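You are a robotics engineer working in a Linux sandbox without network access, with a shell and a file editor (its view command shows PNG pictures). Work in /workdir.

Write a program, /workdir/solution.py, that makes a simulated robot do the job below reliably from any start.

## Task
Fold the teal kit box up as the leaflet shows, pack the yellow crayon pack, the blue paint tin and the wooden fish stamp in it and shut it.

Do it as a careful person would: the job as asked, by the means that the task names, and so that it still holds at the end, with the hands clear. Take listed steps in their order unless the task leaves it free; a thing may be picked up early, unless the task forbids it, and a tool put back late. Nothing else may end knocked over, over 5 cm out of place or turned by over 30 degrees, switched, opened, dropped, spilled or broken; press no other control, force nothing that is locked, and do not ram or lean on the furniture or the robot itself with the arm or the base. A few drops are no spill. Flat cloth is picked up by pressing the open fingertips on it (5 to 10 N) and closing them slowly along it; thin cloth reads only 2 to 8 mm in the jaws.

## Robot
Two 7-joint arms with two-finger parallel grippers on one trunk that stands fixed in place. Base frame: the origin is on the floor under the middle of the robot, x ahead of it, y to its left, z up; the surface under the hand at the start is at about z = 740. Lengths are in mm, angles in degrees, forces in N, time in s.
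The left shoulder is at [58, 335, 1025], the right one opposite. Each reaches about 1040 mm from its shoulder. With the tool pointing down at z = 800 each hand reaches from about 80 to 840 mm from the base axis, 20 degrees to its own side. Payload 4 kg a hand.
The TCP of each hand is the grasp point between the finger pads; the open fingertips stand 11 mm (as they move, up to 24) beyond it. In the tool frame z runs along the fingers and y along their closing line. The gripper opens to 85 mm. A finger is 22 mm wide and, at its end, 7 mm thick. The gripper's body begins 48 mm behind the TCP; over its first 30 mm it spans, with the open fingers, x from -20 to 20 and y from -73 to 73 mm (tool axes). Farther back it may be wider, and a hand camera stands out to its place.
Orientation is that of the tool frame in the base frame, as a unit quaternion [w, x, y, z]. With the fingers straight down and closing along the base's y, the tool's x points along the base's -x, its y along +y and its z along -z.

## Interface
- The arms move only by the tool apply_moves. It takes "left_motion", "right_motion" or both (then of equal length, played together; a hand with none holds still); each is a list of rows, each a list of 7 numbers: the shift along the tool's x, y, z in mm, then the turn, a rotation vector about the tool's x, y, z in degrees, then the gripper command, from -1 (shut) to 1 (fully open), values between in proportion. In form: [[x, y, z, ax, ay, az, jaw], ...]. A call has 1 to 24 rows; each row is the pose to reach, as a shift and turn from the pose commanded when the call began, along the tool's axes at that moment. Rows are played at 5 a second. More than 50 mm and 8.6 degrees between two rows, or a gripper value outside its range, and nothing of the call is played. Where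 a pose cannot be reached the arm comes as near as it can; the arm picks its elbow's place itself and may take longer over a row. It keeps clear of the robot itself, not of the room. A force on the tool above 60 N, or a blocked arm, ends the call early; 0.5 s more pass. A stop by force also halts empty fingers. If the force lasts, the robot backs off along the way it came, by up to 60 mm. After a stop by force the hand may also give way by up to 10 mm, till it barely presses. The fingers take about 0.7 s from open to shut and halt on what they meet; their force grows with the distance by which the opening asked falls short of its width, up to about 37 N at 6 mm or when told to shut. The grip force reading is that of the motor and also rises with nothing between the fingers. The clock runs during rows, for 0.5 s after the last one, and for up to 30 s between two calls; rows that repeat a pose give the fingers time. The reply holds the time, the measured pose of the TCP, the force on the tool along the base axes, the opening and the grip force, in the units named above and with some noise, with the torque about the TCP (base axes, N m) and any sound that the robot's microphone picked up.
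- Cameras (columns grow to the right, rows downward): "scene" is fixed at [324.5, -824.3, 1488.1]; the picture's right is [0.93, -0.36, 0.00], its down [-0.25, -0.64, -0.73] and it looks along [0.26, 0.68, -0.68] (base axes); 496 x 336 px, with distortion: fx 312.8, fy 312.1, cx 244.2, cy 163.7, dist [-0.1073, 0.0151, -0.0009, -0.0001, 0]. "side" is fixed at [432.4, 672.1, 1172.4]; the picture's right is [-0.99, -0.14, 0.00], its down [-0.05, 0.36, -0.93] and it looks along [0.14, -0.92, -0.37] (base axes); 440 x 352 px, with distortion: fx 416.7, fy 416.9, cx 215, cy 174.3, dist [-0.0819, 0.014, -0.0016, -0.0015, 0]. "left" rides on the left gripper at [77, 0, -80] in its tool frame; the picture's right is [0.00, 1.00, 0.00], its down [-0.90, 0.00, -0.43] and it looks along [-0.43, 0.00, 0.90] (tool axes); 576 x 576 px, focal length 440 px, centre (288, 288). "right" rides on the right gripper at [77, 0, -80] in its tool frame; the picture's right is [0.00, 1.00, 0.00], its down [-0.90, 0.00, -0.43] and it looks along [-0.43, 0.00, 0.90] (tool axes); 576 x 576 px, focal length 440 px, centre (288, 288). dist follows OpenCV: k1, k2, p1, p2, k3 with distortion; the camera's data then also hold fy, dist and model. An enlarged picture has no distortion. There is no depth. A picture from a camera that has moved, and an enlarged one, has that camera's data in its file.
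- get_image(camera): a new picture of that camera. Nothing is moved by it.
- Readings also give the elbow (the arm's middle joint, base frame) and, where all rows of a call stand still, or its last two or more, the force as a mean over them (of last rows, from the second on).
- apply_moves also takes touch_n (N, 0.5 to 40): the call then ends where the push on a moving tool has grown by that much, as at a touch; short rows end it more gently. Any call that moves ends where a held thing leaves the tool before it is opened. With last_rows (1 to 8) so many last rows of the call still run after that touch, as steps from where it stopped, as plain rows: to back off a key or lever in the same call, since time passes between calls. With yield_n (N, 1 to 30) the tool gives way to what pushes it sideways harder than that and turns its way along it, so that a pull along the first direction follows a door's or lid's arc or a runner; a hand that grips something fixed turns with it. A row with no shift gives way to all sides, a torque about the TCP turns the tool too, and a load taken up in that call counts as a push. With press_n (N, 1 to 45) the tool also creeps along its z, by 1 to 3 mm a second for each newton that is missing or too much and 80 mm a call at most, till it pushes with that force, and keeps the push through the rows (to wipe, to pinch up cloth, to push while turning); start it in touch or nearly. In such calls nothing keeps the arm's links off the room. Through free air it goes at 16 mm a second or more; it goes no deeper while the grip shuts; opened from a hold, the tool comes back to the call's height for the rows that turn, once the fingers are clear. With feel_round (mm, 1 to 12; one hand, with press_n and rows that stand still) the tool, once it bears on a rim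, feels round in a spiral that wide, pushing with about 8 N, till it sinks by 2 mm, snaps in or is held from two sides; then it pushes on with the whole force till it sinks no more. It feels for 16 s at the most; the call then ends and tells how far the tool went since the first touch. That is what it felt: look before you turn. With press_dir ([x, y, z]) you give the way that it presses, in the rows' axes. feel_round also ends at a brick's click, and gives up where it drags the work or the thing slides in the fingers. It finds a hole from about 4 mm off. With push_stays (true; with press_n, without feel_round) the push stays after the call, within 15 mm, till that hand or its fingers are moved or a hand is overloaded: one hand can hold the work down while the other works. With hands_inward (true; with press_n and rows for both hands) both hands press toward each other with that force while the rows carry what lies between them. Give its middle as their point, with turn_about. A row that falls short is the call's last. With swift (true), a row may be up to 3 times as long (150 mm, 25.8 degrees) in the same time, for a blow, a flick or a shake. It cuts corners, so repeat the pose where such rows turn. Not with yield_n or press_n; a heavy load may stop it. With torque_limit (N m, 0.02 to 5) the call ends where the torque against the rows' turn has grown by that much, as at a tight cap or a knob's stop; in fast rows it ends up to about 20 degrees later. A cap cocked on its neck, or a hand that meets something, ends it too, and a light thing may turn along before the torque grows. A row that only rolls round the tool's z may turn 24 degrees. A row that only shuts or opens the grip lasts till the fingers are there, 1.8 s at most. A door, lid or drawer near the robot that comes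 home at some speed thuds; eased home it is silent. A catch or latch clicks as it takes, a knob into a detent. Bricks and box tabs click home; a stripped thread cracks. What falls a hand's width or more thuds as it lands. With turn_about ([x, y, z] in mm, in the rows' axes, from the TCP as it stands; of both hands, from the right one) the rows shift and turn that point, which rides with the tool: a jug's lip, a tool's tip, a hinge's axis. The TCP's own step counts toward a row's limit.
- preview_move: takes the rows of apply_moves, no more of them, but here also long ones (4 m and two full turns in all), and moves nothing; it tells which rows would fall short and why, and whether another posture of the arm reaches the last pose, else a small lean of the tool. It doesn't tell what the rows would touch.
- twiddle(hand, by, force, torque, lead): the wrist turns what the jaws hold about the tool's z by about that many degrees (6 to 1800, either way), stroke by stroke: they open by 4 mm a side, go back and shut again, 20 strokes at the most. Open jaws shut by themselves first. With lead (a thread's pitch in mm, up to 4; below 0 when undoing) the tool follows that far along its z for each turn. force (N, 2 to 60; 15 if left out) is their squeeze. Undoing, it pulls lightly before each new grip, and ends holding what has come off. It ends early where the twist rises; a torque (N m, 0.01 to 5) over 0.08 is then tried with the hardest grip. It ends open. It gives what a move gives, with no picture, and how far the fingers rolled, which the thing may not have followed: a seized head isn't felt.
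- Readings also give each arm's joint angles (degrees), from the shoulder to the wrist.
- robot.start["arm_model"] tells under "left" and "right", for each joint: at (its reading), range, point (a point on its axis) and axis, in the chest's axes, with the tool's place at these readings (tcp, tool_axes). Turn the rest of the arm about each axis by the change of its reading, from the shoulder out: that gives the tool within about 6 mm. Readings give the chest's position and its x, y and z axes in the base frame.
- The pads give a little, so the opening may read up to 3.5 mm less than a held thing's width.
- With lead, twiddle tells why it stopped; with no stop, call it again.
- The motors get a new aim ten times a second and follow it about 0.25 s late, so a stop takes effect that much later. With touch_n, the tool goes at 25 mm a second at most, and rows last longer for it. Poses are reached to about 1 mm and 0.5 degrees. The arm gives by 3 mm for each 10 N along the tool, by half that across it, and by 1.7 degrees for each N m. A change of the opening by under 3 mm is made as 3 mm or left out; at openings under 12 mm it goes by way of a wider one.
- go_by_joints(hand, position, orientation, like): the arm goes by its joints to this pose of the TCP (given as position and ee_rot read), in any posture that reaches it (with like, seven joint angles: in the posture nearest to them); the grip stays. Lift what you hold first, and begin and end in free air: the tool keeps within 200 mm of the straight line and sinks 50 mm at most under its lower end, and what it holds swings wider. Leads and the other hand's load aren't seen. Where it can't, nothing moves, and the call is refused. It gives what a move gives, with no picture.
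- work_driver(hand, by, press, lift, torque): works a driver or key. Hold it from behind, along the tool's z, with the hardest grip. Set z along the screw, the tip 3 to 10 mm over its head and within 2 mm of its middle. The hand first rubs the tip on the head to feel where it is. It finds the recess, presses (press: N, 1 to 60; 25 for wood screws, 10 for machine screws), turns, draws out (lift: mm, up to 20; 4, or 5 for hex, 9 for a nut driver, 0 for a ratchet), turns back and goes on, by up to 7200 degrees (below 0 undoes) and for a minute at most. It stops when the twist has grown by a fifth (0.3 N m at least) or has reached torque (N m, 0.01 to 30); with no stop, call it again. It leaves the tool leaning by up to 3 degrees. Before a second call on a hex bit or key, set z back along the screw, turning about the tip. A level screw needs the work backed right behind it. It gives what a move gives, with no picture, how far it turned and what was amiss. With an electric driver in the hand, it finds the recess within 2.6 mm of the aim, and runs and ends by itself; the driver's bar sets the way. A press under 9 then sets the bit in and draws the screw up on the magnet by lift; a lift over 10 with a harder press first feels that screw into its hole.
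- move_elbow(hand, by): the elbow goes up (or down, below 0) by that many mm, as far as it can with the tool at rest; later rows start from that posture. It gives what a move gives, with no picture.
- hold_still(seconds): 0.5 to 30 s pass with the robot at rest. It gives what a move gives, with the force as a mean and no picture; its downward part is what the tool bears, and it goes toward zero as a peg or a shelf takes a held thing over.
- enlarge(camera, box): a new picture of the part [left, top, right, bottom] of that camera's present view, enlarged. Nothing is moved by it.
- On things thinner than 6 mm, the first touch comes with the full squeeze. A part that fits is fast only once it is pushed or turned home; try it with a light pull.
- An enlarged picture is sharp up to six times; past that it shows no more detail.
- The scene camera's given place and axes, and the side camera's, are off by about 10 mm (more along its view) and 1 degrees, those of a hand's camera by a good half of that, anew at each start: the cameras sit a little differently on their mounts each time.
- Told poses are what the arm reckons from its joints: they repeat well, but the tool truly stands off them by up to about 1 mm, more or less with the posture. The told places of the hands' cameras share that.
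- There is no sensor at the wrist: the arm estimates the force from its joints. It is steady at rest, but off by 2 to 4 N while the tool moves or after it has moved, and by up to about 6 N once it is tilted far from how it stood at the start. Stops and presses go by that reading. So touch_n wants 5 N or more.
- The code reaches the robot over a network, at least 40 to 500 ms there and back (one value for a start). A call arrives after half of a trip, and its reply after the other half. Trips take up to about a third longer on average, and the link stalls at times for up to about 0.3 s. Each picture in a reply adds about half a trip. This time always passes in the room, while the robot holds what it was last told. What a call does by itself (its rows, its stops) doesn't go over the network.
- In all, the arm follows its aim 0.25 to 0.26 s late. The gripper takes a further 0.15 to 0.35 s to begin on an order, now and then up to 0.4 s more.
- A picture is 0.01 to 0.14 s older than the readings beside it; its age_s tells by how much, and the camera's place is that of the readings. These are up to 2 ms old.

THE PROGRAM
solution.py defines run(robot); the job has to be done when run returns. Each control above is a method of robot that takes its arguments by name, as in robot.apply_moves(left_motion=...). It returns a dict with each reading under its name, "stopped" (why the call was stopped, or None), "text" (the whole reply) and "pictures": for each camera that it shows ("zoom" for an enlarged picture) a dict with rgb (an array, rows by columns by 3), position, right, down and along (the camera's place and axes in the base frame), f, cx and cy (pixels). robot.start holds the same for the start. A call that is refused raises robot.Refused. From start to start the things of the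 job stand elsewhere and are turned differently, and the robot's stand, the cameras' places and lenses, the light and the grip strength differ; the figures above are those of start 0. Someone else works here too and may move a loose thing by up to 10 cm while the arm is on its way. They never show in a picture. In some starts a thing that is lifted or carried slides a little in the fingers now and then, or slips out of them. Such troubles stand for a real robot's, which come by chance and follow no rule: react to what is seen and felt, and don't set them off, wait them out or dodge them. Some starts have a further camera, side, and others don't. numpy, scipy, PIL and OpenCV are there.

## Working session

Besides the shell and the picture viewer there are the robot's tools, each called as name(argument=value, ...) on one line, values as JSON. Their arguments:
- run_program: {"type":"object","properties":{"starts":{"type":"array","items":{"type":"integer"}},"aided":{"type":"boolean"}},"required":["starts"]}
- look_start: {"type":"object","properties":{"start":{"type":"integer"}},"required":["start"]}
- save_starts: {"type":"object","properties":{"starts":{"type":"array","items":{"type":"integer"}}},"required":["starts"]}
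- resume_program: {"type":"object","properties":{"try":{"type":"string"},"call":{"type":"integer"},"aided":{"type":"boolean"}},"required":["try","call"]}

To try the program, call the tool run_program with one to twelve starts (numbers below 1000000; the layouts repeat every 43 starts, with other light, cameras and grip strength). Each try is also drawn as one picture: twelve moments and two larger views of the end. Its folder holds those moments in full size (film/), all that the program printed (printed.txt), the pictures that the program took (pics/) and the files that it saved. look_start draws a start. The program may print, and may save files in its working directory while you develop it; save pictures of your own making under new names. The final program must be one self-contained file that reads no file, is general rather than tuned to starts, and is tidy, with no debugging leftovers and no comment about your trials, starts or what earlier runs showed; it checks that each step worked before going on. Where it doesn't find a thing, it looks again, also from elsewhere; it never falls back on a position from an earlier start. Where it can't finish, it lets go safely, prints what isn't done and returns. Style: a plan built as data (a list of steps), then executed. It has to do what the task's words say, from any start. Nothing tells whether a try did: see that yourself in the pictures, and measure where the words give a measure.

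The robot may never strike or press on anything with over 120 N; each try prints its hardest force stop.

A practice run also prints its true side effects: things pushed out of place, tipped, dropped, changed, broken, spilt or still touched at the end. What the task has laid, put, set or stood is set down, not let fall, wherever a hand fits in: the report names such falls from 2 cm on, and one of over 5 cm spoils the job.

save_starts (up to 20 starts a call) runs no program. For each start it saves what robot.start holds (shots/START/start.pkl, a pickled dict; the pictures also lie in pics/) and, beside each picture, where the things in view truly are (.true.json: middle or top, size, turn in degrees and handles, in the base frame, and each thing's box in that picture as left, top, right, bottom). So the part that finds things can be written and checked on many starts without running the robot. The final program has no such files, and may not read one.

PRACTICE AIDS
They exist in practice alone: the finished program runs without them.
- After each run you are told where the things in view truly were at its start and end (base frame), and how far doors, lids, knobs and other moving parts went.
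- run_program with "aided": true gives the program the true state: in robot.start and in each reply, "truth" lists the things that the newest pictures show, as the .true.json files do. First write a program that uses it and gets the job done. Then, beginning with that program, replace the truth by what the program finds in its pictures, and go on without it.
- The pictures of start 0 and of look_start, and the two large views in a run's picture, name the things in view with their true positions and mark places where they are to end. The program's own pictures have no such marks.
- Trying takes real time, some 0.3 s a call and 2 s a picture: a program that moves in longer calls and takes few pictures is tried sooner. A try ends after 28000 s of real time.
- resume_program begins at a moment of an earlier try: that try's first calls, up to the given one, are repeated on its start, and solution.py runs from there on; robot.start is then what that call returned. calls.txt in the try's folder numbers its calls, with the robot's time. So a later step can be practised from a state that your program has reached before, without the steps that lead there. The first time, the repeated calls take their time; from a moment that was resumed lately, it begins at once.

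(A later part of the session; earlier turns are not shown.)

run_program(starts=[0,13,37,33,6,36], aided=true)

```text
start 0: the program ran to its end; ended at 1245 s after 440 calls; force stops 3, the hardest at 64 N; side effects: kit goods board was pushed out of place; picture: runs/050_start0/film.png
truly, at the start (base frame, mm): teal kit box middle [666.0, -200.0, 741.0], turned 168.0 degrees; yellow crayon pack middle [717.0, 111.0, 757.0], turned -96.0 degrees; teal kit box inside top [666.0, -202.0, 743.0], turned 168.0 degrees; blue paint tin middle [632.0, 120.0, 757.0], turned -96.0 degrees; wooden fish stamp middle [550.0, 129.0, 758.0], turned -96.0 degrees; teal kit box right back ear middle [525.0, -296.0, 741.0], turned to 0.0 degrees (shut 90.0, open 0.0); teal kit box right side middle [551.0, -176.0, 741.0], turned to 0.0 degrees (shut 90.0, open 0.0); teal kit box right lid wing middle [510.0, -417.0, 741.0], turned to 0.0 degrees (shut 90.0, open 0.0); teal kit box back wall middle [641.0, -321.0, 741.0], turned to -0.0 degrees (shut 90.0, open 0.0); goods board middle [632.0, 120.0, 744.0], turned -96.0 degrees; teal kit box right front ear middle [576.0, -56.0, 741.0], turned to -0.0 degrees (shut 90.0, open 0.0); teal kit box lid middle [616.0, -436.0, 741.0], turned to 0.0 degrees (shut 90.0, open 0.0); teal kit box front wall middle [692.0, -80.0, 741.0], turned to -0.0 degrees (shut 90.0, open 0.0); teal kit box left back ear middle [756.0, -345.0, 741.0], turned to 0.0 degrees (shut 90.0, open 0.0); teal kit box wall top middle [698.0, -51.0, 741.0], turned to -0.0 degrees (shut 90.0, open 0.0); teal kit box left side middle [782.0, -225.0, 741.0], turned to 0.0 degrees (shut 90.0, open 0.0)
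truly, at the end (base frame, mm): teal kit box middle [613.0, 145.0, 741.0], turned 173.0 degrees; yellow crayon pack middle [591.0, 175.0, 752.0], turned 173.0 degrees; teal kit box inside top [613.0, 143.0, 743.0], turned 173.0 degrees; blue paint tin middle [611.0, 98.0, 752.0], turned 172.0 degrees; wooden fish stamp middle [667.0, 168.0, 753.0], turned 85.0 degrees; teal kit box wall top middle [625.0, 237.0, 795.0], turned to 77.8 degrees (shut 90.0, open 0.0); teal kit box inner wall middle [624.0, 234.0, 770.0], turned to 101.2 degrees (shut 90.0, open 0.0); teal kit box front wall middle [625.0, 241.0, 768.0], turned to 89.6 degrees (shut 90.0, open 0.0); teal kit box right front ear middle [563.0, 245.0, 769.0], turned to 89.7 degrees (shut 90.0, open 0.0); teal kit box left front ear middle [687.0, 229.0, 769.0], turned to 89.6 degrees (shut 90.0, open 0.0); teal kit box right side middle [522.0, 156.0, 768.0], turned to 88.6 degrees (shut 90.0, open 0.0); teal kit box left side middle [704.0, 133.0, 768.0], turned to 88.6 degrees (shut 90.0, open 0.0); teal kit box right lid wing middle [499.0, -16.0, 865.0], turned to 74.4 degrees (shut 90.0, open 0.0); teal kit box lid flap middle [585.0, -74.0, 940.0], turned to 88.2 degrees (shut 90.0, open 0.0); teal kit box left lid wing middle [680.0, -38.0, 866.0], turned to 83.3 degrees (shut 90.0, open 0.0); teal kit box right back ear middle [539.0, 62.0, 769.0], turned to 93.0 degrees (shut 90.0, open 0.0)
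truly, parts that move: teal kit box right back ear turns from 90 (shut) to 0 (open) degrees: 0 at the start, -68.1 to 160.3 on the way, 93 at the end; teal kit box right side turns from 90 (shut) to 0 (open) degrees: 0 at the start, 0 to 157.8 on the way, 88.6 at the end; teal kit box right lid wing turns from 90 (shut) to 0 (open) degrees: 0 at the start, -0.1 to 145.8 on the way, 74.4 at the end; teal kit box back wall turns from 90 (shut) to 0 (open) degrees: -0 at the start, -0.2 to 91.1 on the way, 38.7 at the end; teal kit box right front ear turns from 90 (shut) to 0 (open) degrees: -0 at the start, -68.1 to 160.6 on the way, 89.7 at the end; teal kit box lid turns from 90 (shut) to 0 (open) degrees: 0 at the start, -6.7 to 40.4 on the way, 18.1 at the end; teal kit box front wall turns from 90 (shut) to 0 (open) degrees: -0 at the start, -0 to 90.6 on the way, 89.6 at the end; teal kit box left back ear turns from 90 (shut) to 0 (open) degrees: 0 at the start, -49 to 160.5 on the way, 92.7 at the end
ack the paint tin x1 ok | share 0.83 [572.3 -97.2   1.3] err[ 1.3 -1.2] 0.3 est: BW=29 LID=2 | nBE=93 nS=91 nW=84 BW=32 nFE=90 LID=-3 h0=90 fBE=92 h1=81 fS=89 FL=88 fW=84 h2=98 fFE=90 box[-1.3  1.2] -0.3
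pack the fish stamp: the fingers did not shut on its sides
    [321] 796 packed:1013>look:598>clear:583>approach:485  l:[-18.2 224.9  30.3] F[-1.5  1.2 -0.2] g0  box[-1.3  1.2] -0.3 TEXT['stopped in row 4 (left hand): the held thing left the tool; the commanded pose is now the measured one']
pack the fish stamp, checking: the move was stopped: stopped in row 4 (left hand): the held thing left the tool; the commanded pose is now the measured one
[357] t=897 pack the fish stamp x2 ok | share 0.83 [572.4 -97.    1.2] err[ 1.4 -1.1] 0.2 est: BW=29 LID=2 | nBE=93 nS=91 nW=84 BW=32 nFE=90 LID=-3 h0=90 fBE=92 h1=81 fS=89 FL=88 fW=84 h2=98 fFE=90 box[-1.4  1.1] -0.2
    [368] 937 shut:1039  r:[  5.7 -13.5 135.2] F[-0.1 -4.7  5.3] g0 nW=78 LID=40 box[ 5.  17.9] 0.8 TEXT['stopped in row 16 (right hand): the force on the tool passed its limit at 62 N (the readings are from after the stop); the commanded pose is now the measured one']
shut the lid: the move was stopped: stopped in row 16 (right hand): the force on the tool passed its limit at 62 N (the readings are from after the stop); the commanded pose is now the measured one
    [385] 993 shut:1039  r:[  8.6 -13.3 134.5] F[ 0.6 -4.2  5.4] g0 BW=91 LID=40 box[ 7.  18.2] 0.9 TEXT['stopped in row 16 (right hand): the force on the tool passed its limit at 64 N (the readings are from after the stop); the commanded pose is now the measured one']
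shut the lid: the move was stopped: stopped in row 16 (right hand): the force on the tool passed its limit at 64 N (the readings are from after the stop); the commanded pose is now the measured one
    [402] 1050 shut:1039  r:[  8.3 -13.1 135.4] F[-0.2 -4.1  6. ] g0 BW=91 LID=40 h1=79 box[ 6.2 17.5] 0.1 TEXT['stopped in row 16 (right hand): the force on the tool passed its limit at 63 N (the readings are from after the stop); the commanded pose is now the measured one']
shut the lid: the move was stopped: stopped in row 16 (right hand): the force on the tool passed its limit at 63 N (the readings are from after the stop); the commanded pose is now the measured one
[440] t=1243 shut the lid x4 FAILED | share 0.71 [613.8 143.   -7.1] err[ 1.1 -1.9] -0.1 est: BW=41 LID=16 | nBE=93 nS=89 nW=74 BW=39 nFE=90 LID=18 h0=90 fBE=93 h1=78 fS=89 FL=88 fW=83 h2=101 fFE=90 box[-1.1  1.9] 0.1

start 13: the program ran to its end; ended at 920 s after 407 calls; force stops 5, the hardest at 69 N; side effects: none; picture: runs/050_start13/film.png
truly, at the start (base frame, mm): teal kit box middle [559.0, -250.0, 741.0], turned -167.0 degrees; yellow crayon pack middle [622.0, 91.0, 757.0], turned -73.0 degrees; teal kit box inside top [560.0, -252.0, 743.0], turned -167.0 degrees; blue paint tin middle [540.0, 65.0, 757.0], turned -73.0 degrees; wooden fish stamp middle [461.0, 41.0, 758.0], turned -73.0 degrees; teal kit box right side middle [444.0, -276.0, 741.0], turned to 0.0 degrees (shut 90.0, open 0.0); teal kit box right front ear middle [417.0, -156.0, 741.0], turned to -0.0 degrees (shut 90.0, open 0.0); teal kit box front wall middle [532.0, -130.0, 741.0], turned to -0.0 degrees (shut 90.0, open 0.0); teal kit box right back ear middle [471.0, -395.0, 741.0], turned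 to 0.0 degrees (shut 90.0, open 0.0); teal kit box wall top middle [526.0, -101.0, 741.0], turned to -0.0 degrees (shut 90.0, open 0.0); teal kit box back wall middle [586.0, -370.0, 741.0], turned to -0.0 degrees (shut 90.0, open 0.0); teal kit box inner wall middle [519.0, -72.0, 741.0], turned to -0.0 degrees (shut 90.0, open 0.0); teal kit box left side middle [675.0, -224.0, 741.0], turned to 0.0 degrees (shut 90.0, open 0.0); teal kit box left front ear middle [648.0, -105.0, 741.0], turned to -0.0 degrees (shut 90.0, open 0.0); goods board middle [540.0, 65.0, 744.0], turned -73.0 degrees; teal kit box left back ear middle [701.0, -344.0, 741.0], turned to 0.0 degrees (shut 90.0, open 0.0)
truly, at the end (base frame, mm): teal kit box middle [519.0, -50.0, 741.0], turned -176.0 degrees; yellow crayon pack middle [489.0, -20.0, 752.0], turned -177.0 degrees; teal kit box inside top [519.0, -52.0, 743.0], turned -176.0 degrees; blue paint tin middle [522.0, -102.0, 752.0], turned -177.0 degrees; wooden fish stamp middle [572.0, -12.0, 753.0], turned -86.0 degrees; teal kit box wall top middle [513.0, 43.0, 795.0], turned to 78.3 degrees (shut 90.0, open 0.0); teal kit box inner wall middle [514.0, 39.0, 770.0], turned to 100.7 degrees (shut 90.0, open 0.0); teal kit box front wall middle [513.0, 46.0, 768.0], turned to 89.6 degrees (shut 90.0, open 0.0); teal kit box right front ear middle [451.0, 39.0, 769.0], turned to 89.9 degrees (shut 90.0, open 0.0); teal kit box left front ear middle [576.0, 47.0, 769.0], turned to 89.6 degrees (shut 90.0, open 0.0); teal kit box right side middle [427.0, -56.0, 768.0], turned to 88.5 degrees (shut 90.0, open 0.0); teal kit box left side middle [611.0, -45.0, 768.0], turned to 88.7 degrees (shut 90.0, open 0.0); goods board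 middle [545.0, 115.0, 744.0], turned -86.0 degrees; teal kit box right back ear middle [462.0, -146.0, 769.0], turned to 92.5 degrees (shut 90.0, open 0.0); teal kit box left back ear middle [587.0, -138.0, 769.0], turned to 91.9 degrees (shut 90.0, open 0.0); teal kit box right lid wing middle [438.0, -240.0, 858.0], turned to 74.9 degrees (shut 90.0, open 0.0)
truly, parts that move: teal kit box right side turns from 90 (shut) to 0 (open) degrees: 0 at the start, 0 to 157.9 on the way, 88.5 at the end; teal kit box right front ear turns from 90 (shut) to 0 (open) degrees: -0 at the start, -68.3 to 162.4 on the way, 89.9 at the end; teal kit box front wall turns from 90 (shut) to 0 (open) degrees: -0 at the start, -0 to 90.6 on the way, 89.6 at the end; teal kit box right back ear turns from 90 (shut) to 0 (open) degrees: 0 at the start, -68.2 to 161.1 on the way, 92.5 at the end; teal kit box wall top turns from 90 (shut) to 0 (open) degrees: -0 at the start, -0 to 98 on the way, 78.3 at the end; teal kit box back wall turns from 90 (shut) to 0 (open) degrees: -0 at the start, -0.1 to 91.1 on the way, 90.7 at the end; teal kit box inner wall turns from 90 (shut) to 0 (open) degrees: -0 at the start, -1.6 to 111 on the way, 100.7 at the end; teal kit box left side turns from 90 (shut) to 0 (open) degrees: 0 at the start, 0 to 155.5 on the way, 88.7 at the end
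 -168.7    1.2] err[ 1.3 -0.7] 0.2 est: BW=30 LID=1 | nS=90 nFE=90 h0=90 nBE=92 h1=82 BW=32 h2=97 fS=89 fFE=90 fBE=92 nW=84 LID=-3 FL=87 fW=85 box[-1.3  0.7] -0.2
[339] t=719 pack the fish stamp x1 ok | share 0.89 [ 499.3 -168.7    1.1] err[ 1.3 -0.7] 0.1 est: BW=30 LID=2 | nS=90 nFE=90 h0=90 nBE=92 h1=82 BW=32 h2=97 fS=89 fFE=90 fBE=92 nW=84 LID=-3 FL=87 fW=85 box[-1.3  0.7] -0.1
    [350] 752 shut:1039  r:[  4.2 -16.  135. ] F[-1.3 -2.4  4. ] g0 nW=78 LID=40 box[ 3.  14.6] -0.1 TEXT['stopped in row 16 (right hand): the force on the tool passed its limit at 67 N (the readings are from after the stop); the commanded pose is now the measured one']
shut the lid: the move was stopped: stopped in row 16 (right hand): the force on the tool passed its limit at 67 N (the readings are from after the stop); the commanded pose is now the measured one
    [367] 803 shut:1039  r:[  2.8 -14.8 136.6] F[-1.5 -1.7  2.4] g0 h1=80 BW=91 h2=100 LID=40 box[ 4.1 15.1] 0.4 TEXT['stopped in row 16 (right hand): the force on the tool passed its limit at 69 N (the readings are from after the stop); the commanded pose is now the measured one']
shut the lid: the move was stopped: stopped in row 16 (right hand): the force on the tool passed its limit at 69 N (the readings are from after the stop); the commanded pose is now the measured one
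    [384] 852 shut:1039  r:[  4.7 -14.7 135.9] F[-2.9 -2.5  4.7] g0 BW=91 nW=76 LID=40 box[ 3.7 15.4] 0.8 TEXT['stopped in row 16 (right hand): the force on the tool passed its limit at 66 N (the readings are from after the stop); the commanded pose is now the measured one']
shut the lid: the move was stopped: stopped in row 16 (right hand): the force on the tool passed its limit at 66 N (the readings are from after the stop); the commanded pose is now the measured one
    [401] 902 shut:1039  r:[  4.  -15.3 135.9] F[ 0.8 -2.5  3.1] g0 h1=78 BW=91 LID=40 box[ 4.4 15.5] -0.3 TEXT['stopped in row 16 (right hand): the force on the tool passed its limit at 64 N (the readings are from after the stop); the commanded pose is now the measured one']
shut the lid: the move was stopped: stopped in row 16 (right hand): the force on the tool passed its limit at 64 N (the readings are from after the stop); the commanded pose is now the measured one
[407] t=919 shut the lid x4 FAILED | share 0.67 [519.1 -51.2   3.2] err[ 0.1 -1.2] -0.8 est: BW=41 LID=14 | nS=88 nFE=90 h0=90 nBE=92 h1=78 BW=91 h2=101 fS=89 fFE=90 fBE=92 nW=75 LID=40 FL=87 fW=85 box[-0.1  1.2] 0.8

start 37: the program ran to its end; ended at 884 s after 404 calls; force stops 4, the hardest at 65 N; side effects: none; picture: runs/050_start37/film.png
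truly, at the start (base frame, mm): teal kit box middle [645.0, -107.0, 741.0], turned 174.0 degrees; yellow crayon pack middle [761.0, 280.0, 757.0], turned -83.0 degrees; teal kit box inside top [645.0, -109.0, 743.0], turned 174.0 degrees; blue paint tin middle [677.0, 270.0, 757.0], turned -83.0 degrees; wooden fish stamp middle [594.0, 260.0, 758.0], turned -83.0 degrees; teal kit box right side middle [528.0, -95.0, 741.0], turned to 0.0 degrees (shut 90.0, open 0.0); teal kit box right back ear middle [515.0, -217.0, 741.0], turned to 0.0 degrees (shut 90.0, open 0.0); teal kit box right front ear middle [541.0, 27.0, 741.0], turned to -0.0 degrees (shut 90.0, open 0.0); goods board middle [677.0, 270.0, 744.0], turned -83.0 degrees; teal kit box back wall middle [632.0, -230.0, 741.0], turned to -0.0 degrees (shut 90.0, open 0.0); teal kit box right lid wing middle [512.0, -339.0, 741.0], turned to 0.0 degrees (shut 90.0, open 0.0); teal kit box front wall middle [658.0, 15.0, 741.0], turned to -0.0 degrees (shut 90.0, open 0.0); teal kit box inner wall middle [664.0, 74.0, 741.0], turned to -0.0 degrees (shut 90.0, open 0.0); teal kit box wall top middle [661.0, 45.0, 741.0], turned to -0.0 degrees (shut 90.0, open 0.0); teal kit box lid middle [619.0, -347.0, 741.0], turned to 0.0 degrees (shut 90.0, open 0.0)
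truly, at the end (base frame, mm): teal kit box middle [616.0, 61.0, 741.0], turned 175.0 degrees; yellow crayon pack middle [590.0, 93.0, 752.0], turned 175.0 degrees; teal kit box inside top [616.0, 59.0, 743.0], turned 175.0 degrees; blue paint tin middle [614.0, 6.0, 752.0], turned 175.0 degrees; wooden fish stamp middle [673.0, 88.0, 753.0], turned -95.0 degrees; teal kit box wall top middle [625.0, 154.0, 795.0], turned to 80.5 degrees (shut 90.0, open 0.0); teal kit box inner wall middle [624.0, 150.0, 770.0], turned to 98.6 degrees (shut 90.0, open 0.0); teal kit box front wall middle [625.0, 157.0, 768.0], turned to 89.6 degrees (shut 90.0, open 0.0); teal kit box right front ear middle [562.0, 159.0, 769.0], turned to 89.9 degrees (shut 90.0, open 0.0); teal kit box left front ear middle [687.0, 148.0, 769.0], turned to 89.6 degrees (shut 90.0, open 0.0); teal kit box right side middle [524.0, 69.0, 768.0], turned to 88.6 degrees (shut 90.0, open 0.0); teal kit box left side middle [708.0, 53.0, 768.0], turned to 88.7 degrees (shut 90.0, open 0.0); goods board middle [677.0, 270.0, 744.0], turned -83.0 degrees; teal kit box right back ear middle [545.0, -25.0, 769.0], turned to 92.6 degrees (shut 90.0, open 0.0); teal kit box left back ear middle [670.0, -37.0, 769.0], turned to 90.6 degrees (shut 90.0, open 0.0); teal kit box right lid wing middle [508.0, -113.0, 859.0], turned to 75.3 degrees (shut 90.0, open 0.0)
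truly, parts that move: teal kit box right side turns from 90 (shut) to 0 (open) degrees: 0 at the start, 0 to 158.1 on the way, 88.6 at the end; teal kit box right back ear turns from 90 (shut) to 0 (open) degrees: 0 at the start, -69 to 160.9 on the way, 92.6 at the end; teal kit box right front ear turns from 90 (shut) to 0 (open) degrees: -0 at the start, -69 to 161.8 on the way, 89.9 at the end; teal kit box back wall turns from 90 (shut) to 0 (open) degrees: -0 at the start, -0.2 to 91 on the way, 90.7 at the end; teal kit box right lid wing turns from 90 (shut) to 0 (open) degrees: 0 at the start, -0.1 to 143.3 on the way, 75.3 at the end; teal kit box front wall turns from 90 (shut) to 0 (open) degrees: -0 at the start, -0 to 90.6 on the way, 89.6 at the end; teal kit box inner wall turns from 90 (shut) to 0 (open) degrees: -0 at the start, -1.6 to 103.6 on the way, 98.6 at the end; teal kit box wall top turns from 90 (shut) to 0 (open) degrees: -0 at the start, -0 to 98 on the way, 80.5 at the end
  -0.2] err[ 0.1 -1.5] -0.2 est: BW=31 LID=-0 | nS=90 nBE=92 nFE=90 BW=32 nW=82 h0=90 h2=97 h1=82 LID=-2 FL=88 fW=84 fBE=90 fFE=90 fS=89 box[-0.1  1.5] 0.2
[324] t=672 pack the fish stamp x1 ok | share 0.85 [ 566.4 -112.8   -0.2] err[ 0.4 -1.8] -0.2 est: BW=30 LID=1 | nS=90 nBE=92 nFE=90 BW=32 nW=82 h0=90 h2=97 h1=82 LID=-2 FL=88 fW=84 fBE=90 fFE=90 fS=89 box[-0.4  1.8] 0.2
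    [335] 707 shut:1039  r:[  3.9 -13.7 135.5] F[-2.7 -4.   3.6] g0 nBE=104 nW=78 LID=40 box[ 6.6 16.8] 0.2 TEXT['stopped in row 16 (right hand): the force on the tool passed its limit at 65 N (the readings are from after the stop); the commanded pose is now the measured one']
shut the lid: the move was stopped: stopped in row 16 (right hand): the force on the tool passed its limit at 65 N (the readings are from after the stop); the commanded pose is now the measured one
    [356] 760 shut:1039  r:[  6.5 -13.9 133.8] F[-3.4 -5.8  5.6] g0 nBE=101 BW=91 nW=76 h1=81 LID=40 box[ 7.4 18.3] 0.1 TEXT['stopped in row 16 (right hand): the force on the tool passed its limit at 63 N (the readings are from after the stop); the commanded pose is now the measured one']
shut the lid: the move was stopped: stopped in row 16 (right hand): the force on the tool passed its limit at 63 N (the readings are from after the stop); the commanded pose is now the measured one
    [373] 809 shut:1039  r:[  9.3 -11.7 134.1] F[-2.8 -3.9  3.1] g0 nBE=101 BW=91 LID=40 box[ 9.5 21.1] 1.6 TEXT['stopped in row 16 (right hand): the force on the tool passed its limit at 60 N (the readings are from after the stop); the commanded pose is now the measured one']
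shut the lid: the move was stopped: stopped in row 16 (right hand): the force on the tool passed its limit at 60 N (the readings are from after the stop); the commanded pose is now the measured one
    [394] 864 shut:1039  r:[  8.8 -11.5 135.2] F[-2.8 -4.3  3.7] g0 BW=91 LID=40 box[ 8.3 20.2] 1.6 TEXT['stopped in row 16 (right hand): the force on the tool passed its limit at 60 N (the readings are from after the stop); the commanded pose is now the measured one']
shut the lid: the move was stopped: stopped in row 16 (right hand): the force on the tool passed its limit at 60 N (the readings are from after the stop); the commanded pose is now the measured one
[404] t=884 shut the lid x4 FAILED | share 0.79 [616.   59.1  -5. ] err[ 0.2 -1.9] 0.0 est: BW=40 LID=8 | nS=89 nBE=93 nFE=90 BW=91 nW=75 h0=90 h2=99 h1=80 LID=17 FL=87 fW=83 fBE=91 fFE=90 fS=89 box[-0.2  1.9] -0.0

start 33: the program ran to its end; ended at 1061 s after 426 calls; force stops 6, the hardest at 71 N; side effects: kit goods board was pushed out of place; picture: runs/050_start33/film.png
truly, at the start (base frame, mm): teal kit box middle [521.0, -269.0, 741.0], turned 161.0 degrees; yellow crayon pack middle [617.0, 63.0, 757.0], turned -91.0 degrees; teal kit box inside top [520.0, -270.0, 743.0], turned 161.0 degrees; blue paint tin middle [532.0, 64.0, 757.0], turned -91.0 degrees; wooden fish stamp middle [449.0, 65.0, 758.0], turned -91.0 degrees; teal kit box right side middle [409.0, -230.0, 741.0], turned to 0.0 degrees (shut 90.0, open 0.0); teal kit box back wall middle [480.0, -385.0, 741.0], turned to -0.0 degrees (shut 90.0, open 0.0); teal kit box right back ear middle [369.0, -346.0, 741.0], turned to 0.0 degrees (shut 90.0, open 0.0); goods board middle [532.0, 64.0, 744.0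], turned -91.0 degrees; teal kit box left side middle [632.0, -308.0, 741.0], turned to -0.0 degrees (shut 90.0, open 0.0); teal kit box left back ear middle [592.0, -423.0, 741.0], turned to 0.0 degrees (shut 90.0, open 0.0); teal kit box front wall middle [561.0, -152.0, 741.0], turned to -0.0 degrees (shut 90.0, open 0.0); teal kit box right front ear middle [450.0, -114.0, 741.0], turned to -0.0 degrees (shut 90.0, open 0.0); teal kit box lid middle [441.0, -497.0, 741.0], turned to -0.0 degrees (shut 90.0, open 0.0); teal kit box right lid wing middle [338.0, -465.0, 741.0], turned to 0.0 degrees (shut 90.0, open 0.0); teal kit box wall top middle [571.0, -124.0, 741.0], turned to -0.0 degrees (shut 90.0, open 0.0)
truly, at the end (base frame, mm): teal kit box middle [523.0, -23.0, 741.0], turned 177.0 degrees; yellow crayon pack middle [498.0, 12.0, 752.0], turned 177.0 degrees; teal kit box inside top [523.0, -24.0, 743.0], turned 177.0 degrees; blue paint tin middle [523.0, -72.0, 752.0], turned 177.0 degrees; wooden fish stamp middle [581.0, 7.0, 753.0], turned -92.0 degrees; teal kit box wall top middle [529.0, 71.0, 795.0], turned to 80.3 degrees (shut 90.0, open 0.0); teal kit box inner wall middle [528.0, 67.0, 770.0], turned to 98.8 degrees (shut 90.0, open 0.0); teal kit box front wall middle [529.0, 74.0, 768.0], turned to 89.6 degrees (shut 90.0, open 0.0); teal kit box right front ear middle [466.0, 74.0, 769.0], turned to 89.9 degrees (shut 90.0, open 0.0); teal kit box right side middle [431.0, -17.0, 768.0], turned to 88.6 degrees (shut 90.0, open 0.0); teal kit box left front ear middle [591.0, 67.0, 769.0], turned to 89.9 degrees (shut 90.0, open 0.0); teal kit box left side middle [615.0, -28.0, 768.0], turned to 88.6 degrees (shut 90.0, open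 0.0); goods board middle [546.0, 139.0, 744.0], turned -93.0 degrees; teal kit box right back ear middle [455.0, -110.0, 769.0], turned to 93.7 degrees (shut 90.0, open 0.0); teal kit box right lid wing middle [421.0, -201.0, 859.0], turned to 76.1 degrees (shut 90.0, open 0.0); teal kit box left back ear middle [581.0, -118.0, 769.0], turned to 92.8 degrees (shut 90.0, open 0.0)
truly, parts that move: teal kit box right side turns from 90 (shut) to 0 (open) degrees: 0 at the start, 0 to 158.4 on the way, 88.6 at the end; teal kit box back wall turns from 90 (shut) to 0 (open) degrees: -0 at the start, -0.1 to 91 on the way, 90.8 at the end; teal kit box right back ear turns from 90 (shut) to 0 (open) degrees: 0 at the start, -69.9 to 161.8 on the way, 93.7 at the end; teal kit box left side turns from 90 (shut) to 0 (open) degrees: -0 at the start, -0 to 157.9 on the way, 88.6 at the end; teal kit box left back ear turns from 90 (shut) to 0 (open) degrees: 0 at the start, -68 to 160.9 on the way, 92.8 at the end; teal kit box front wall turns from 90 (shut) to 0 (open) degrees: -0 at the start, -0 to 90.6 on the way, 89.6 at the end; teal kit box right front ear turns from 90 (shut) to 0 (open) degrees: -0 at the start, -70 to 161.9 on the way, 89.9 at the end; teal kit box lid turns from 90 (shut) to 0 (open) degrees: -0 at the start, -7.7 to 39.6 on the way, 39.6 at the end
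9    0.8] err[ 0.1 -1.9] -0.2 est: BW=31 LID=-0 | nS=91 BW=32 nBE=93 fS=90 fBE=92 h0=90 nFE=90 LID=-3 nW=85 h1=80 FL=89 fW=85 h2=99 fFE=90 box[-0.1  1.9] 0.2
[354] t=837 pack the fish stamp x1 ok | share 0.88 [ 496.3 -139.8    0.8] err[ 0.3 -1.8] -0.2 est: BW=30 LID=2 | nS=91 BW=32 nBE=93 fS=90 fBE=92 h0=90 nFE=90 LID=-3 nW=85 h1=80 FL=89 fW=85 h2=99 fFE=90 box[-0.3  1.8] 0.2
    [365] 874 shut:1039  r:[  3.8 -15.7 136.5] F[-2.1 -4.8  6.9] g0 LID=39 nW=80 fW=80 h2=98 box[ 3.9 14.8] 0.2 TEXT['stopped in row 16 (right hand): the force on the tool passed its limit at 65 N (the readings are from after the stop); the commanded pose is now the measured one']
shut the lid: the move was stopped: stopped in row 16 (right hand): the force on the tool passed its limit at 65 N (the readings are from after the stop); the commanded pose is now the measured one
    [386] 934 shut:1039  r:[  3.1 -15.4 135.5] F[-2.5 -4.   5.5] g0 BW=91 LID=40 nW=78 box[ 4.8 15.6] -0.5 TEXT['stopped in row 16 (right hand): the force on the tool passed its limit at 71 N (the readings are from after the stop); the commanded pose is now the measured one']
shut the lid: the move was stopped: stopped in row 16 (right hand): the force on the tool passed its limit at 71 N (the readings are from after the stop); the commanded pose is now the measured one
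    [403] 988 shut:1039  r:[  5.1 -15.4 133.9] F[-0.7 -4.2  2.8] g0 BW=91 LID=40 fW=78 box[ 5.4 17.5] -0.1 TEXT['stopped in row 16 (right hand): the force on the tool passed its limit at 70 N (the readings are from after the stop); the commanded pose is now the measured one']
shut the lid: the move was stopped: stopped in row 16 (right hand): the force on the tool passed its limit at 70 N (the readings are from after the stop); the commanded pose is now the measured one
    [420] 1042 shut:1039  r:[  2.6 -12.5 136.3] F[ 0.3 -3.5  5.1] g0 BW=91 LID=40 nW=76 box[ 4.2 18.5] -0.7 TEXT['stopped in row 16 (right hand): the force on the tool passed its limit at 68 N (the readings are from after the stop); the commanded pose is now the measured one']
shut the lid: the move was stopped: stopped in row 16 (right hand): the force on the tool passed its limit at 68 N (the readings are from after the stop); the commanded pose is now the measured one
[426] t=1060 shut the lid x4 FAILED | share 0.69 [522.7 -24.4  -3.2] err[-0.2 -1.4] -0.2 est: BW=47 LID=11 | nS=89 BW=91 nBE=94 fS=89 fBE=93 h0=90 nFE=90 LID=40 nW=76 h1=80 FL=88 fW=77 h2=99 fFE=90 box[0.2 1.4] 0.2

start 6: the program ran to its end; ended at 905 s after 383 calls; force stops 0; side effects: none; picture: runs/050_start6/film.png
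truly, at the start (base frame, mm): teal kit box middle [652.0, -202.0, 741.0], turned 162.0 degrees; yellow crayon pack middle [690.0, 144.0, 757.0], turned -74.0 degrees; teal kit box inside top [651.0, -204.0, 743.0], turned 162.0 degrees; blue paint tin middle [608.0, 120.0, 757.0], turned -74.0 degrees; wooden fish stamp middle [529.0, 96.0, 758.0], turned -74.0 degrees; goods board middle [608.0, 120.0, 744.0], turned -74.0 degrees; teal kit box right front ear middle [577.0, -50.0, 741.0], turned to -0.0 degrees (shut 90.0, open 0.0); teal kit box right back ear middle [502.0, -283.0, 741.0], turned to 0.0 degrees (shut 90.0, open 0.0); teal kit box right side middle [539.0, -166.0, 741.0], turned to 0.0 degrees (shut 90.0, open 0.0); teal kit box inner wall middle [708.0, -28.0, 741.0], turned to -0.0 degrees (shut 90.0, open 0.0); teal kit box right lid wing middle [474.0, -403.0, 741.0], turned to 0.0 degrees (shut 90.0, open 0.0); teal kit box wall top middle [699.0, -56.0, 741.0], turned to -0.0 degrees (shut 90.0, open 0.0); teal kit box back wall middle [614.0, -320.0, 741.0], turned to -0.0 degrees (shut 90.0, open 0.0); teal kit box front wall middle [689.0, -85.0, 741.0], turned to -0.0 degrees (shut 90.0, open 0.0); teal kit box lid middle [578.0, -432.0, 741.0], turned to 0.0 degrees (shut 90.0, open 0.0)
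truly, at the end (base frame, mm): teal kit box middle [572.0, -105.0, 741.0], turned -179.0 degrees; yellow crayon pack middle [547.0, -82.0, 752.0], turned -180.0 degrees; teal kit box inside top [572.0, -107.0, 743.0], turned -179.0 degrees; blue paint tin middle [577.0, -157.0, 752.0], turned -180.0 degrees; wooden fish stamp middle [627.0, -82.0, 753.0], turned -89.0 degrees; teal kit box wall top middle [571.0, -12.0, 795.0], turned to 81.3 degrees (shut 90.0, open 0.0); teal kit box lid middle [573.0, -110.0, 791.0], turned to 91.8 degrees (shut 90.0, open 0.0); teal kit box inner wall middle [571.0, -16.0, 769.0], turned to 97.9 degrees (shut 90.0, open 0.0); teal kit box front wall middle [571.0, -9.0, 768.0], turned to 89.5 degrees (shut 90.0, open 0.0); teal kit box lid flap middle [571.0, -19.0, 766.0], turned to 88.5 degrees (shut 90.0, open 0.0); teal kit box left front ear middle [634.0, -11.0, 768.0], turned to 89.6 degrees (shut 90.0, open 0.0); teal kit box right front ear middle [509.0, -13.0, 768.0], turned to 89.6 degrees (shut 90.0, open 0.0); goods board middle [608.0, 119.0, 744.0], turned -74.0 degrees; teal kit box left lid wing middle [660.0, -106.0, 770.0], turned to 88.0 degrees (shut 90.0, open 0.0); teal kit box right lid wing middle [485.0, -108.0, 770.0], turned to 88.1 degrees (shut 90.0, open 0.0); teal kit box left side middle [664.0, -104.0, 768.0], turned to 89.5 degrees (shut 90.0, open 0.0)
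truly, parts that move: teal kit box right front ear turns from 90 (shut) to 0 (open) degrees: -0 at the start, -68.1 to 161.8 on the way, 89.6 at the end; teal kit box right back ear turns from 90 (shut) to 0 (open) degrees: 0 at the start, -68 to 160.1 on the way, 91.7 at the end; teal kit box right side turns from 90 (shut) to 0 (open) degrees: 0 at the start, 0 to 157.8 on the way, 89.7 at the end; teal kit box inner wall turns from 90 (shut) to 0 (open) degrees: -0 at the start, -1.6 to 108.5 on the way, 97.9 at the end; teal kit box right lid wing turns from 90 (shut) to 0 (open) degrees: 0 at the start, 0 to 149.9 on the way, 88.1 at the end; teal kit box wall top turns from 90 (shut) to 0 (open) degrees: -0 at the start, -0 to 98 on the way, 81.3 at the end; teal kit box back wall turns from 90 (shut) to 0 (open) degrees: -0 at the start, -0.1 to 90.5 on the way, 87.5 at the end; teal kit box front wall turns from 90 (shut) to 0 (open) degrees: -0 at the start, -0 to 90.6 on the way, 89.5 at the end
the blank within reach x1 ok | share 0.91 [ 564.9 -222.2   -0.1] err[ 0.9 -2.2] -0.1 est: nS=89 | nFE=-34 nBE=-34 nS=89 box[-0.9  2.2] 0.1
[112] t=226 fold the far side up x1 ok | share 0.82 [ 560.7 -223.9   -1.2] err[ 0.7 -1.9] -0.2 est: nS=90 fS=87 | nFE=-34 nBE=-34 nS=89 fBE=-24 fS=87 fFE=-25 box[-0.7  1.9] 0.2
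[137] t=283 turn the back ears in x1 ok | share 0.74 [ 561.5 -224.2   -1.1] err[ 0.5 -1.2] -0.1 est: nS=84 fS=80 | nFE=-34 nBE=92 nS=83 fBE=92 fS=80 fFE=-24 box[-0.5  1.2] 0.1
[161] t=338 turn the front ears in x1 ok | share 0.78 [ 561.9 -224.4   -1.1] err[ 1.  -1.4] -0.1 est: nS=84 fS=78 | nFE=92 nBE=92 nS=83 fBE=92 fS=78 fFE=93 box[-1.   1.4] 0.1
    [197] 421 lock_front:883>roll_front:871  l:[ 1.5 95.6  8.1] F[-1.4  5.4  1.9] g14 h2=100 h1=81 box[0.1 0.4] -0.9 TEXT['heard: click, click']
[205] t=434 roll the front wall in and lock its tabs x1 ok | share 0.88 [ 563.3 -224.8   -1.4] err[ 1.3 -0.8] 0.6 est:  | nFE=90 nBE=92 nS=90 h2=98 h1=81 h0=90 fBE=92 fS=89 fFE=90 box[-1.3  0.8] -0.6
[217] t=453 slide the lid within reach x1 ok | share 0.86 [ 565.4 -113.4    0.1] err[ 1.4 -1.4] 0.1 est:  | nFE=90 nBE=92 nS=90 h2=98 h1=81 h0=90 fBE=91 fS=89 fFE=90 box[-1.4  1.4] -0.1
[268] t=571 fold the lid's wings and flap up x1 ok | share 0.86 [ 572.1 -110.6    0.6] err[ 1.1 -1.6] -0.4 est: fW=85 nW=86 | nFE=90 nBE=92 nS=90 h2=98 nW=86 h1=81 h0=90 FL=87 fW=84 fBE=91 fS=89 fFE=90 box[-1.1  1.6] 0.4
[289] t=620 raise the back wall x1 ok | share 0.86 [ 572.9 -110.1    0.9] err[ 0.9 -1.1] -0.1 est: BW=32 LID=-1 | nFE=90 nBE=92 nS=90 h2=98 nW=86 h1=81 BW=31 h0=90 FL=87 fW=84 fBE=91 fS=89 fFE=90 box[-0.9  1.1] 0.1
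[311] t=663 pack the crayon pack x1 ok | share 0.87 [ 573.2 -110.6    0.9] err[ 1.2 -1.6] -0.1 est: BW=30 LID=1 | nFE=90 nBE=92 nS=90 h2=98 nW=86 h1=81 BW=31 h0=90 FL=87 fW=84 fBE=91 fS=89 fFE=90 box[-1.2  1.6] 0.1
[333] t=707 pack the paint tin x1 ok | share 0.88 [ 573.1 -110.6    0.9] err[ 1.1 -1.6] -0.1 est: BW=30 LID=2 | nFE=90 nBE=92 nS=90 h2=98 nW=86 h1=81 BW=31 h0=90 FL=87 fW=84 fBE=91 fS=89 fFE=90 box[-1.1  1.6] 0.1
[355] t=747 pack the fish stamp x1 ok | share 0.87 [ 573.1 -110.3    0.8] err[ 1.1 -1.3] -0.2 est: BW=30 LID=2 | nFE=90 nBE=92 nS=90 h2=98 nW=86 h1=81 BW=31 h0=90 FL=87 fW=84 fBE=91 fS=89 fFE=90 box[-1.1  1.3] 0.2
[383] t=904 shut the lid x1 ok | share 0.52 [ 573.4 -106.8    0.9] err[ 1.4 -1.9] -0.1 est: BW=93 LID=95 | nFE=90 nBE=92 nS=90 h2=98 nW=88 h1=81 BW=88 h0=90 LID=92 FL=88 fW=88 fBE=91 fS=90 fFE=90 box[-1.4  1.9] 0.1
ALL DONE

start 36: the program ran to its end; ended at 807 s after 387 calls; force stops 0; side effects: none; picture: runs/050_start36/film.png
truly, at the start (base frame, mm): teal kit box middle [588.0, -91.0, 741.0], turned -179.0 degrees; yellow crayon pack middle [778.0, 242.0, 757.0], turned -88.0 degrees; teal kit box inside top [588.0, -92.0, 743.0], turned -179.0 degrees; blue paint tin middle [693.0, 239.0, 757.0], turned -88.0 degrees; wooden fish stamp middle [610.0, 236.0, 758.0], turned -88.0 degrees; teal kit box right side middle [470.0, -94.0, 741.0], turned to 0.0 degrees (shut 90.0, open 0.0); teal kit box right back ear middle [473.0, -216.0, 741.0], turned to 0.0 degrees (shut 90.0, open 0.0); teal kit box right front ear middle [467.0, 29.0, 741.0], turned to -0.0 degrees (shut 90.0, open 0.0); teal kit box back wall middle [591.0, -214.0, 741.0], turned to -0.0 degrees (shut 90.0, open 0.0); teal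 kit box front wall middle [585.0, 33.0, 741.0], turned to -0.0 degrees (shut 90.0, open 0.0); teal kit box inner wall middle [584.0, 92.0, 741.0], turned to -0.0 degrees (shut 90.0, open 0.0); teal kit box wall top middle [584.0, 62.0, 741.0], turned to -0.0 degrees (shut 90.0, open 0.0); goods board middle [693.0, 239.0, 744.0], turned -88.0 degrees; teal kit box right lid wing middle [486.0, -338.0, 741.0], turned to 0.0 degrees (shut 90.0, open 0.0); teal kit box left side middle [706.0, -88.0, 741.0], turned to 0.0 degrees (shut 90.0, open 0.0); teal kit box lid middle [594.0, -332.0, 741.0], turned to 0.0 degrees (shut 90.0, open 0.0)
truly, at the end (base frame, mm): teal kit box middle [567.0, -112.0, 741.0], turned 179.0 degrees; yellow crayon pack middle [540.0, -87.0, 752.0], turned 179.0 degrees; teal kit box inside top [567.0, -113.0, 743.0], turned 179.0 degrees; blue paint tin middle [569.0, -163.0, 752.0], turned 178.0 degrees; wooden fish stamp middle [610.0, 236.0, 758.0], turned -88.0 degrees; teal kit box wall top middle [569.0, -18.0, 795.0], turned to 82.3 degrees (shut 90.0, open 0.0); teal kit box inner wall middle [569.0, -22.0, 769.0], turned to 96.8 degrees (shut 90.0, open 0.0); teal kit box front wall middle [569.0, -15.0, 768.0], turned to 89.5 degrees (shut 90.0, open 0.0); teal kit box left front ear middle [632.0, -20.0, 769.0], turned to 89.6 degrees (shut 90.0, open 0.0); teal kit box right front ear middle [506.0, -17.0, 768.0], turned to 89.6 degrees (shut 90.0, open 0.0); teal kit box right side middle [475.0, -110.0, 768.0], turned to 89.4 degrees (shut 90.0, open 0.0); teal kit box left side middle [659.0, -114.0, 768.0], turned to 88.8 degrees (shut 90.0, open 0.0); teal kit box left back ear middle [627.0, -205.0, 769.0], turned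 to 92.0 degrees (shut 90.0, open 0.0); teal kit box right back ear middle [502.0, -202.0, 768.0], turned to 91.8 degrees (shut 90.0, open 0.0); goods board middle [693.0, 239.0, 744.0], turned -88.0 degrees; teal kit box back wall middle [564.0, -231.0, 756.0], turned to 32.0 degrees (shut 90.0, open 0.0)
truly, parts that move: teal kit box right side turns from 90 (shut) to 0 (open) degrees: 0 at the start, 0 to 157.1 on the way, 89.4 at the end; teal kit box right back ear turns from 90 (shut) to 0 (open) degrees: 0 at the start, -65.5 to 159.6 on the way, 91.8 at the end; teal kit box right front ear turns from 90 (shut) to 0 (open) degrees: -0 at the start, -65.6 to 160 on the way, 89.6 at the end; teal kit box back wall turns from 90 (shut) to 0 (open) degrees: -0 at the start, -0.3 to 85.8 on the way, 32 at the end; teal kit box front wall turns from 90 (shut) to 0 (open) degrees: -0 at the start, -0 to 90.5 on the way, 89.5 at the end; teal kit box inner wall turns from 90 (shut) to 0 (open) degrees: -0 at the start, -1.6 to 110.3 on the way, 96.8 at the end; teal kit box wall top turns from 90 (shut) to 0 (open) degrees: -0 at the start, -0 to 97.9 on the way, 82.3 at the end; teal kit box right lid wing turns from 90 (shut) to 0 (open) degrees: 0 at the start, -0.2 to 147.7 on the way, 84.9 at the end
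[11] t=14 find the blank x1 ok | share 0.94 [588.9 -90.8   1.6] err[0.9 0.2] 0.6 est:  |  box[-0.9 -0.2] -0.6
[35] t=71 fold the near side up x1 ok | share 0.85 [597.5 -89.    2.3] err[ 1.5 -1. ] 0.3 est: nS=89 | nS=89 nBE=-32 nFE=-32 box[-1.5  1. ] -0.3
[61] t=115 slide the blank within reach x1 ok | share 0.87 [ 565.5 -109.8    0.2] err[ 1.4 -0.8] 0.2 est: nS=89 | nS=89 nBE=-32 nFE=-32 box[-1.4  0.8] -0.2
[88] t=175 fold the far side up x1 ok | share 0.75 [ 559.3 -110.6   -1.4] err[ 1.3 -0.5] 0.6 est: nS=89 fS=87 | nS=89 nBE=-32 nFE=-32 fS=86 fBE=-23 fFE=-23 box[-1.3  0.5] -0.6
[112] t=235 turn the back ears in x1 ok | share 0.75 [ 560.2 -111.2   -1.4] err[ 2.3 -0.1] 0.6 est: nS=83 fS=79 | nS=82 nBE=92 nFE=-32 fS=79 fBE=92 fFE=-23 box[-2.3  0.1] -0.6
[136] t=293 turn the front ears in x1 ok | share 0.78 [ 559.5 -111.3   -1.3] err[ 1.5 -0.3] 0.7 est: nS=83 fS=78 | nS=83 nBE=92 nFE=92 fS=78 fBE=92 fFE=94 box[-1.5  0.3] -0.7
    [172] 378 lock_front:883>roll_front:871  l:[ 0.6 94.2 10.3] F[0.2 4.  0.1] g13 h2=98 h1=83 box[-0.5 -0.7] -0.7 TEXT['heard: click, click']
[180] t=392 roll the front wall in and lock its tabs x1 ok | share 0.86 [ 560.5 -113.1   -1.7] err[ 1.6 -1.1] 0.3 est:  | nS=90 nBE=92 nFE=90 h0=90 h2=97 h1=82 fS=89 fBE=92 fFE=90 box[-1.6  1.1] -0.3
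[186] t=397 slide the lid within reach x1 ok | share 0.85 [ 560.5 -113.2   -1.6] err[ 1.5 -1.1] 0.4 est:  | nS=90 nBE=92 nFE=90 h0=90 h2=97 h1=82 fS=89 fBE=92 fFE=90 box[-1.5  1.1] -0.4
[238] t=520 fold the lid's wings and flap up x1 ok | share 0.78 [ 566.5 -111.1   -1.5] err[ 1.5 -1. ] 0.5 est: fW=85 nW=86 | nS=89 nBE=92 nFE=90 h0=90 h2=97 h1=82 nW=85 fS=89 FL=88 fW=84 fBE=92 fFE=90 box[-1.5  1. ] -0.5
[259] t=569 raise the back wall x1 ok | share 0.82 [ 567.8 -112.5   -1.1] err[ 1.8 -1.5] -0.1 est: BW=32 LID=-2 | nS=89 nBE=92 nFE=90 BW=32 h0=90 h2=97 h1=82 nW=85 fS=89 LID=-3 FL=88 fW=84 fBE=92 fFE=90 box[-1.8  1.5] 0.1
[281] t=613 pack the crayon pack x1 ok | share 0.82 [ 567.9 -112.2   -1.2] err[ 1.9 -1.2] -0.2 est: BW=29 LID=2 | nS=89 nBE=92 nFE=90 BW=32 h0=90 h2=97 h1=82 nW=85 fS=89 LID=-3 FL=88 fW=84 fBE=92 fFE=90 box[-1.9  1.2] 0.2
[387] t=807 pack the paint tin x4 FAILED | share 0.82 [ 567.8 -112.3   -1.2] err[ 0.8 -0.3] -0.2 est: BW=26 LID=6 | nS=89 nBE=92 nFE=90 BW=32 h0=90 h2=97 h1=82 nW=85 fS=89 LID=-2 FL=88 fW=84 fBE=92 fFE=90 box[-0.8  0.3] 0.2
```

```bash
cd /workdir; ls; ls dev dev/src; wc -l dev/src/*.py; ls runs | tail -20
```

```text
dev
pics
runs
shots
solution.py
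start0
dev:
__pycache__
build.sh
e1.py
e2.py
expbase.py
expbuild.sh
geo.py
k1.py
k2.py
k3.py
k4.py
kin.py
last.sh
lib.py
m.png
m2.png
mont.py
r002.png
r007.png
rect.py
rep.sh
src
st.py
sub.py
summ.py
t1.py
t2.py
t3.py
tail.py
top.py
v1.py
vis.py
x1.py

dev/src:
a_model.py
b_vision.py
c_goods.py
d_arms.py
e_job.py
  138 dev/src/a_model.py
  172 dev/src/b_vision.py
   80 dev/src/c_goods.py
  121 dev/src/d_arms.py
  592 dev/src/e_job.py
 1103 total
045_start0
045_start1
045_start13
045_start20
045_start22
045_start37
046_start20
047_start20
048_start0
048_start1
048_start13
048_start22
048_start37
049_start13
050_start0
050_start13
050_start33
050_start36
050_start37
050_start6
```

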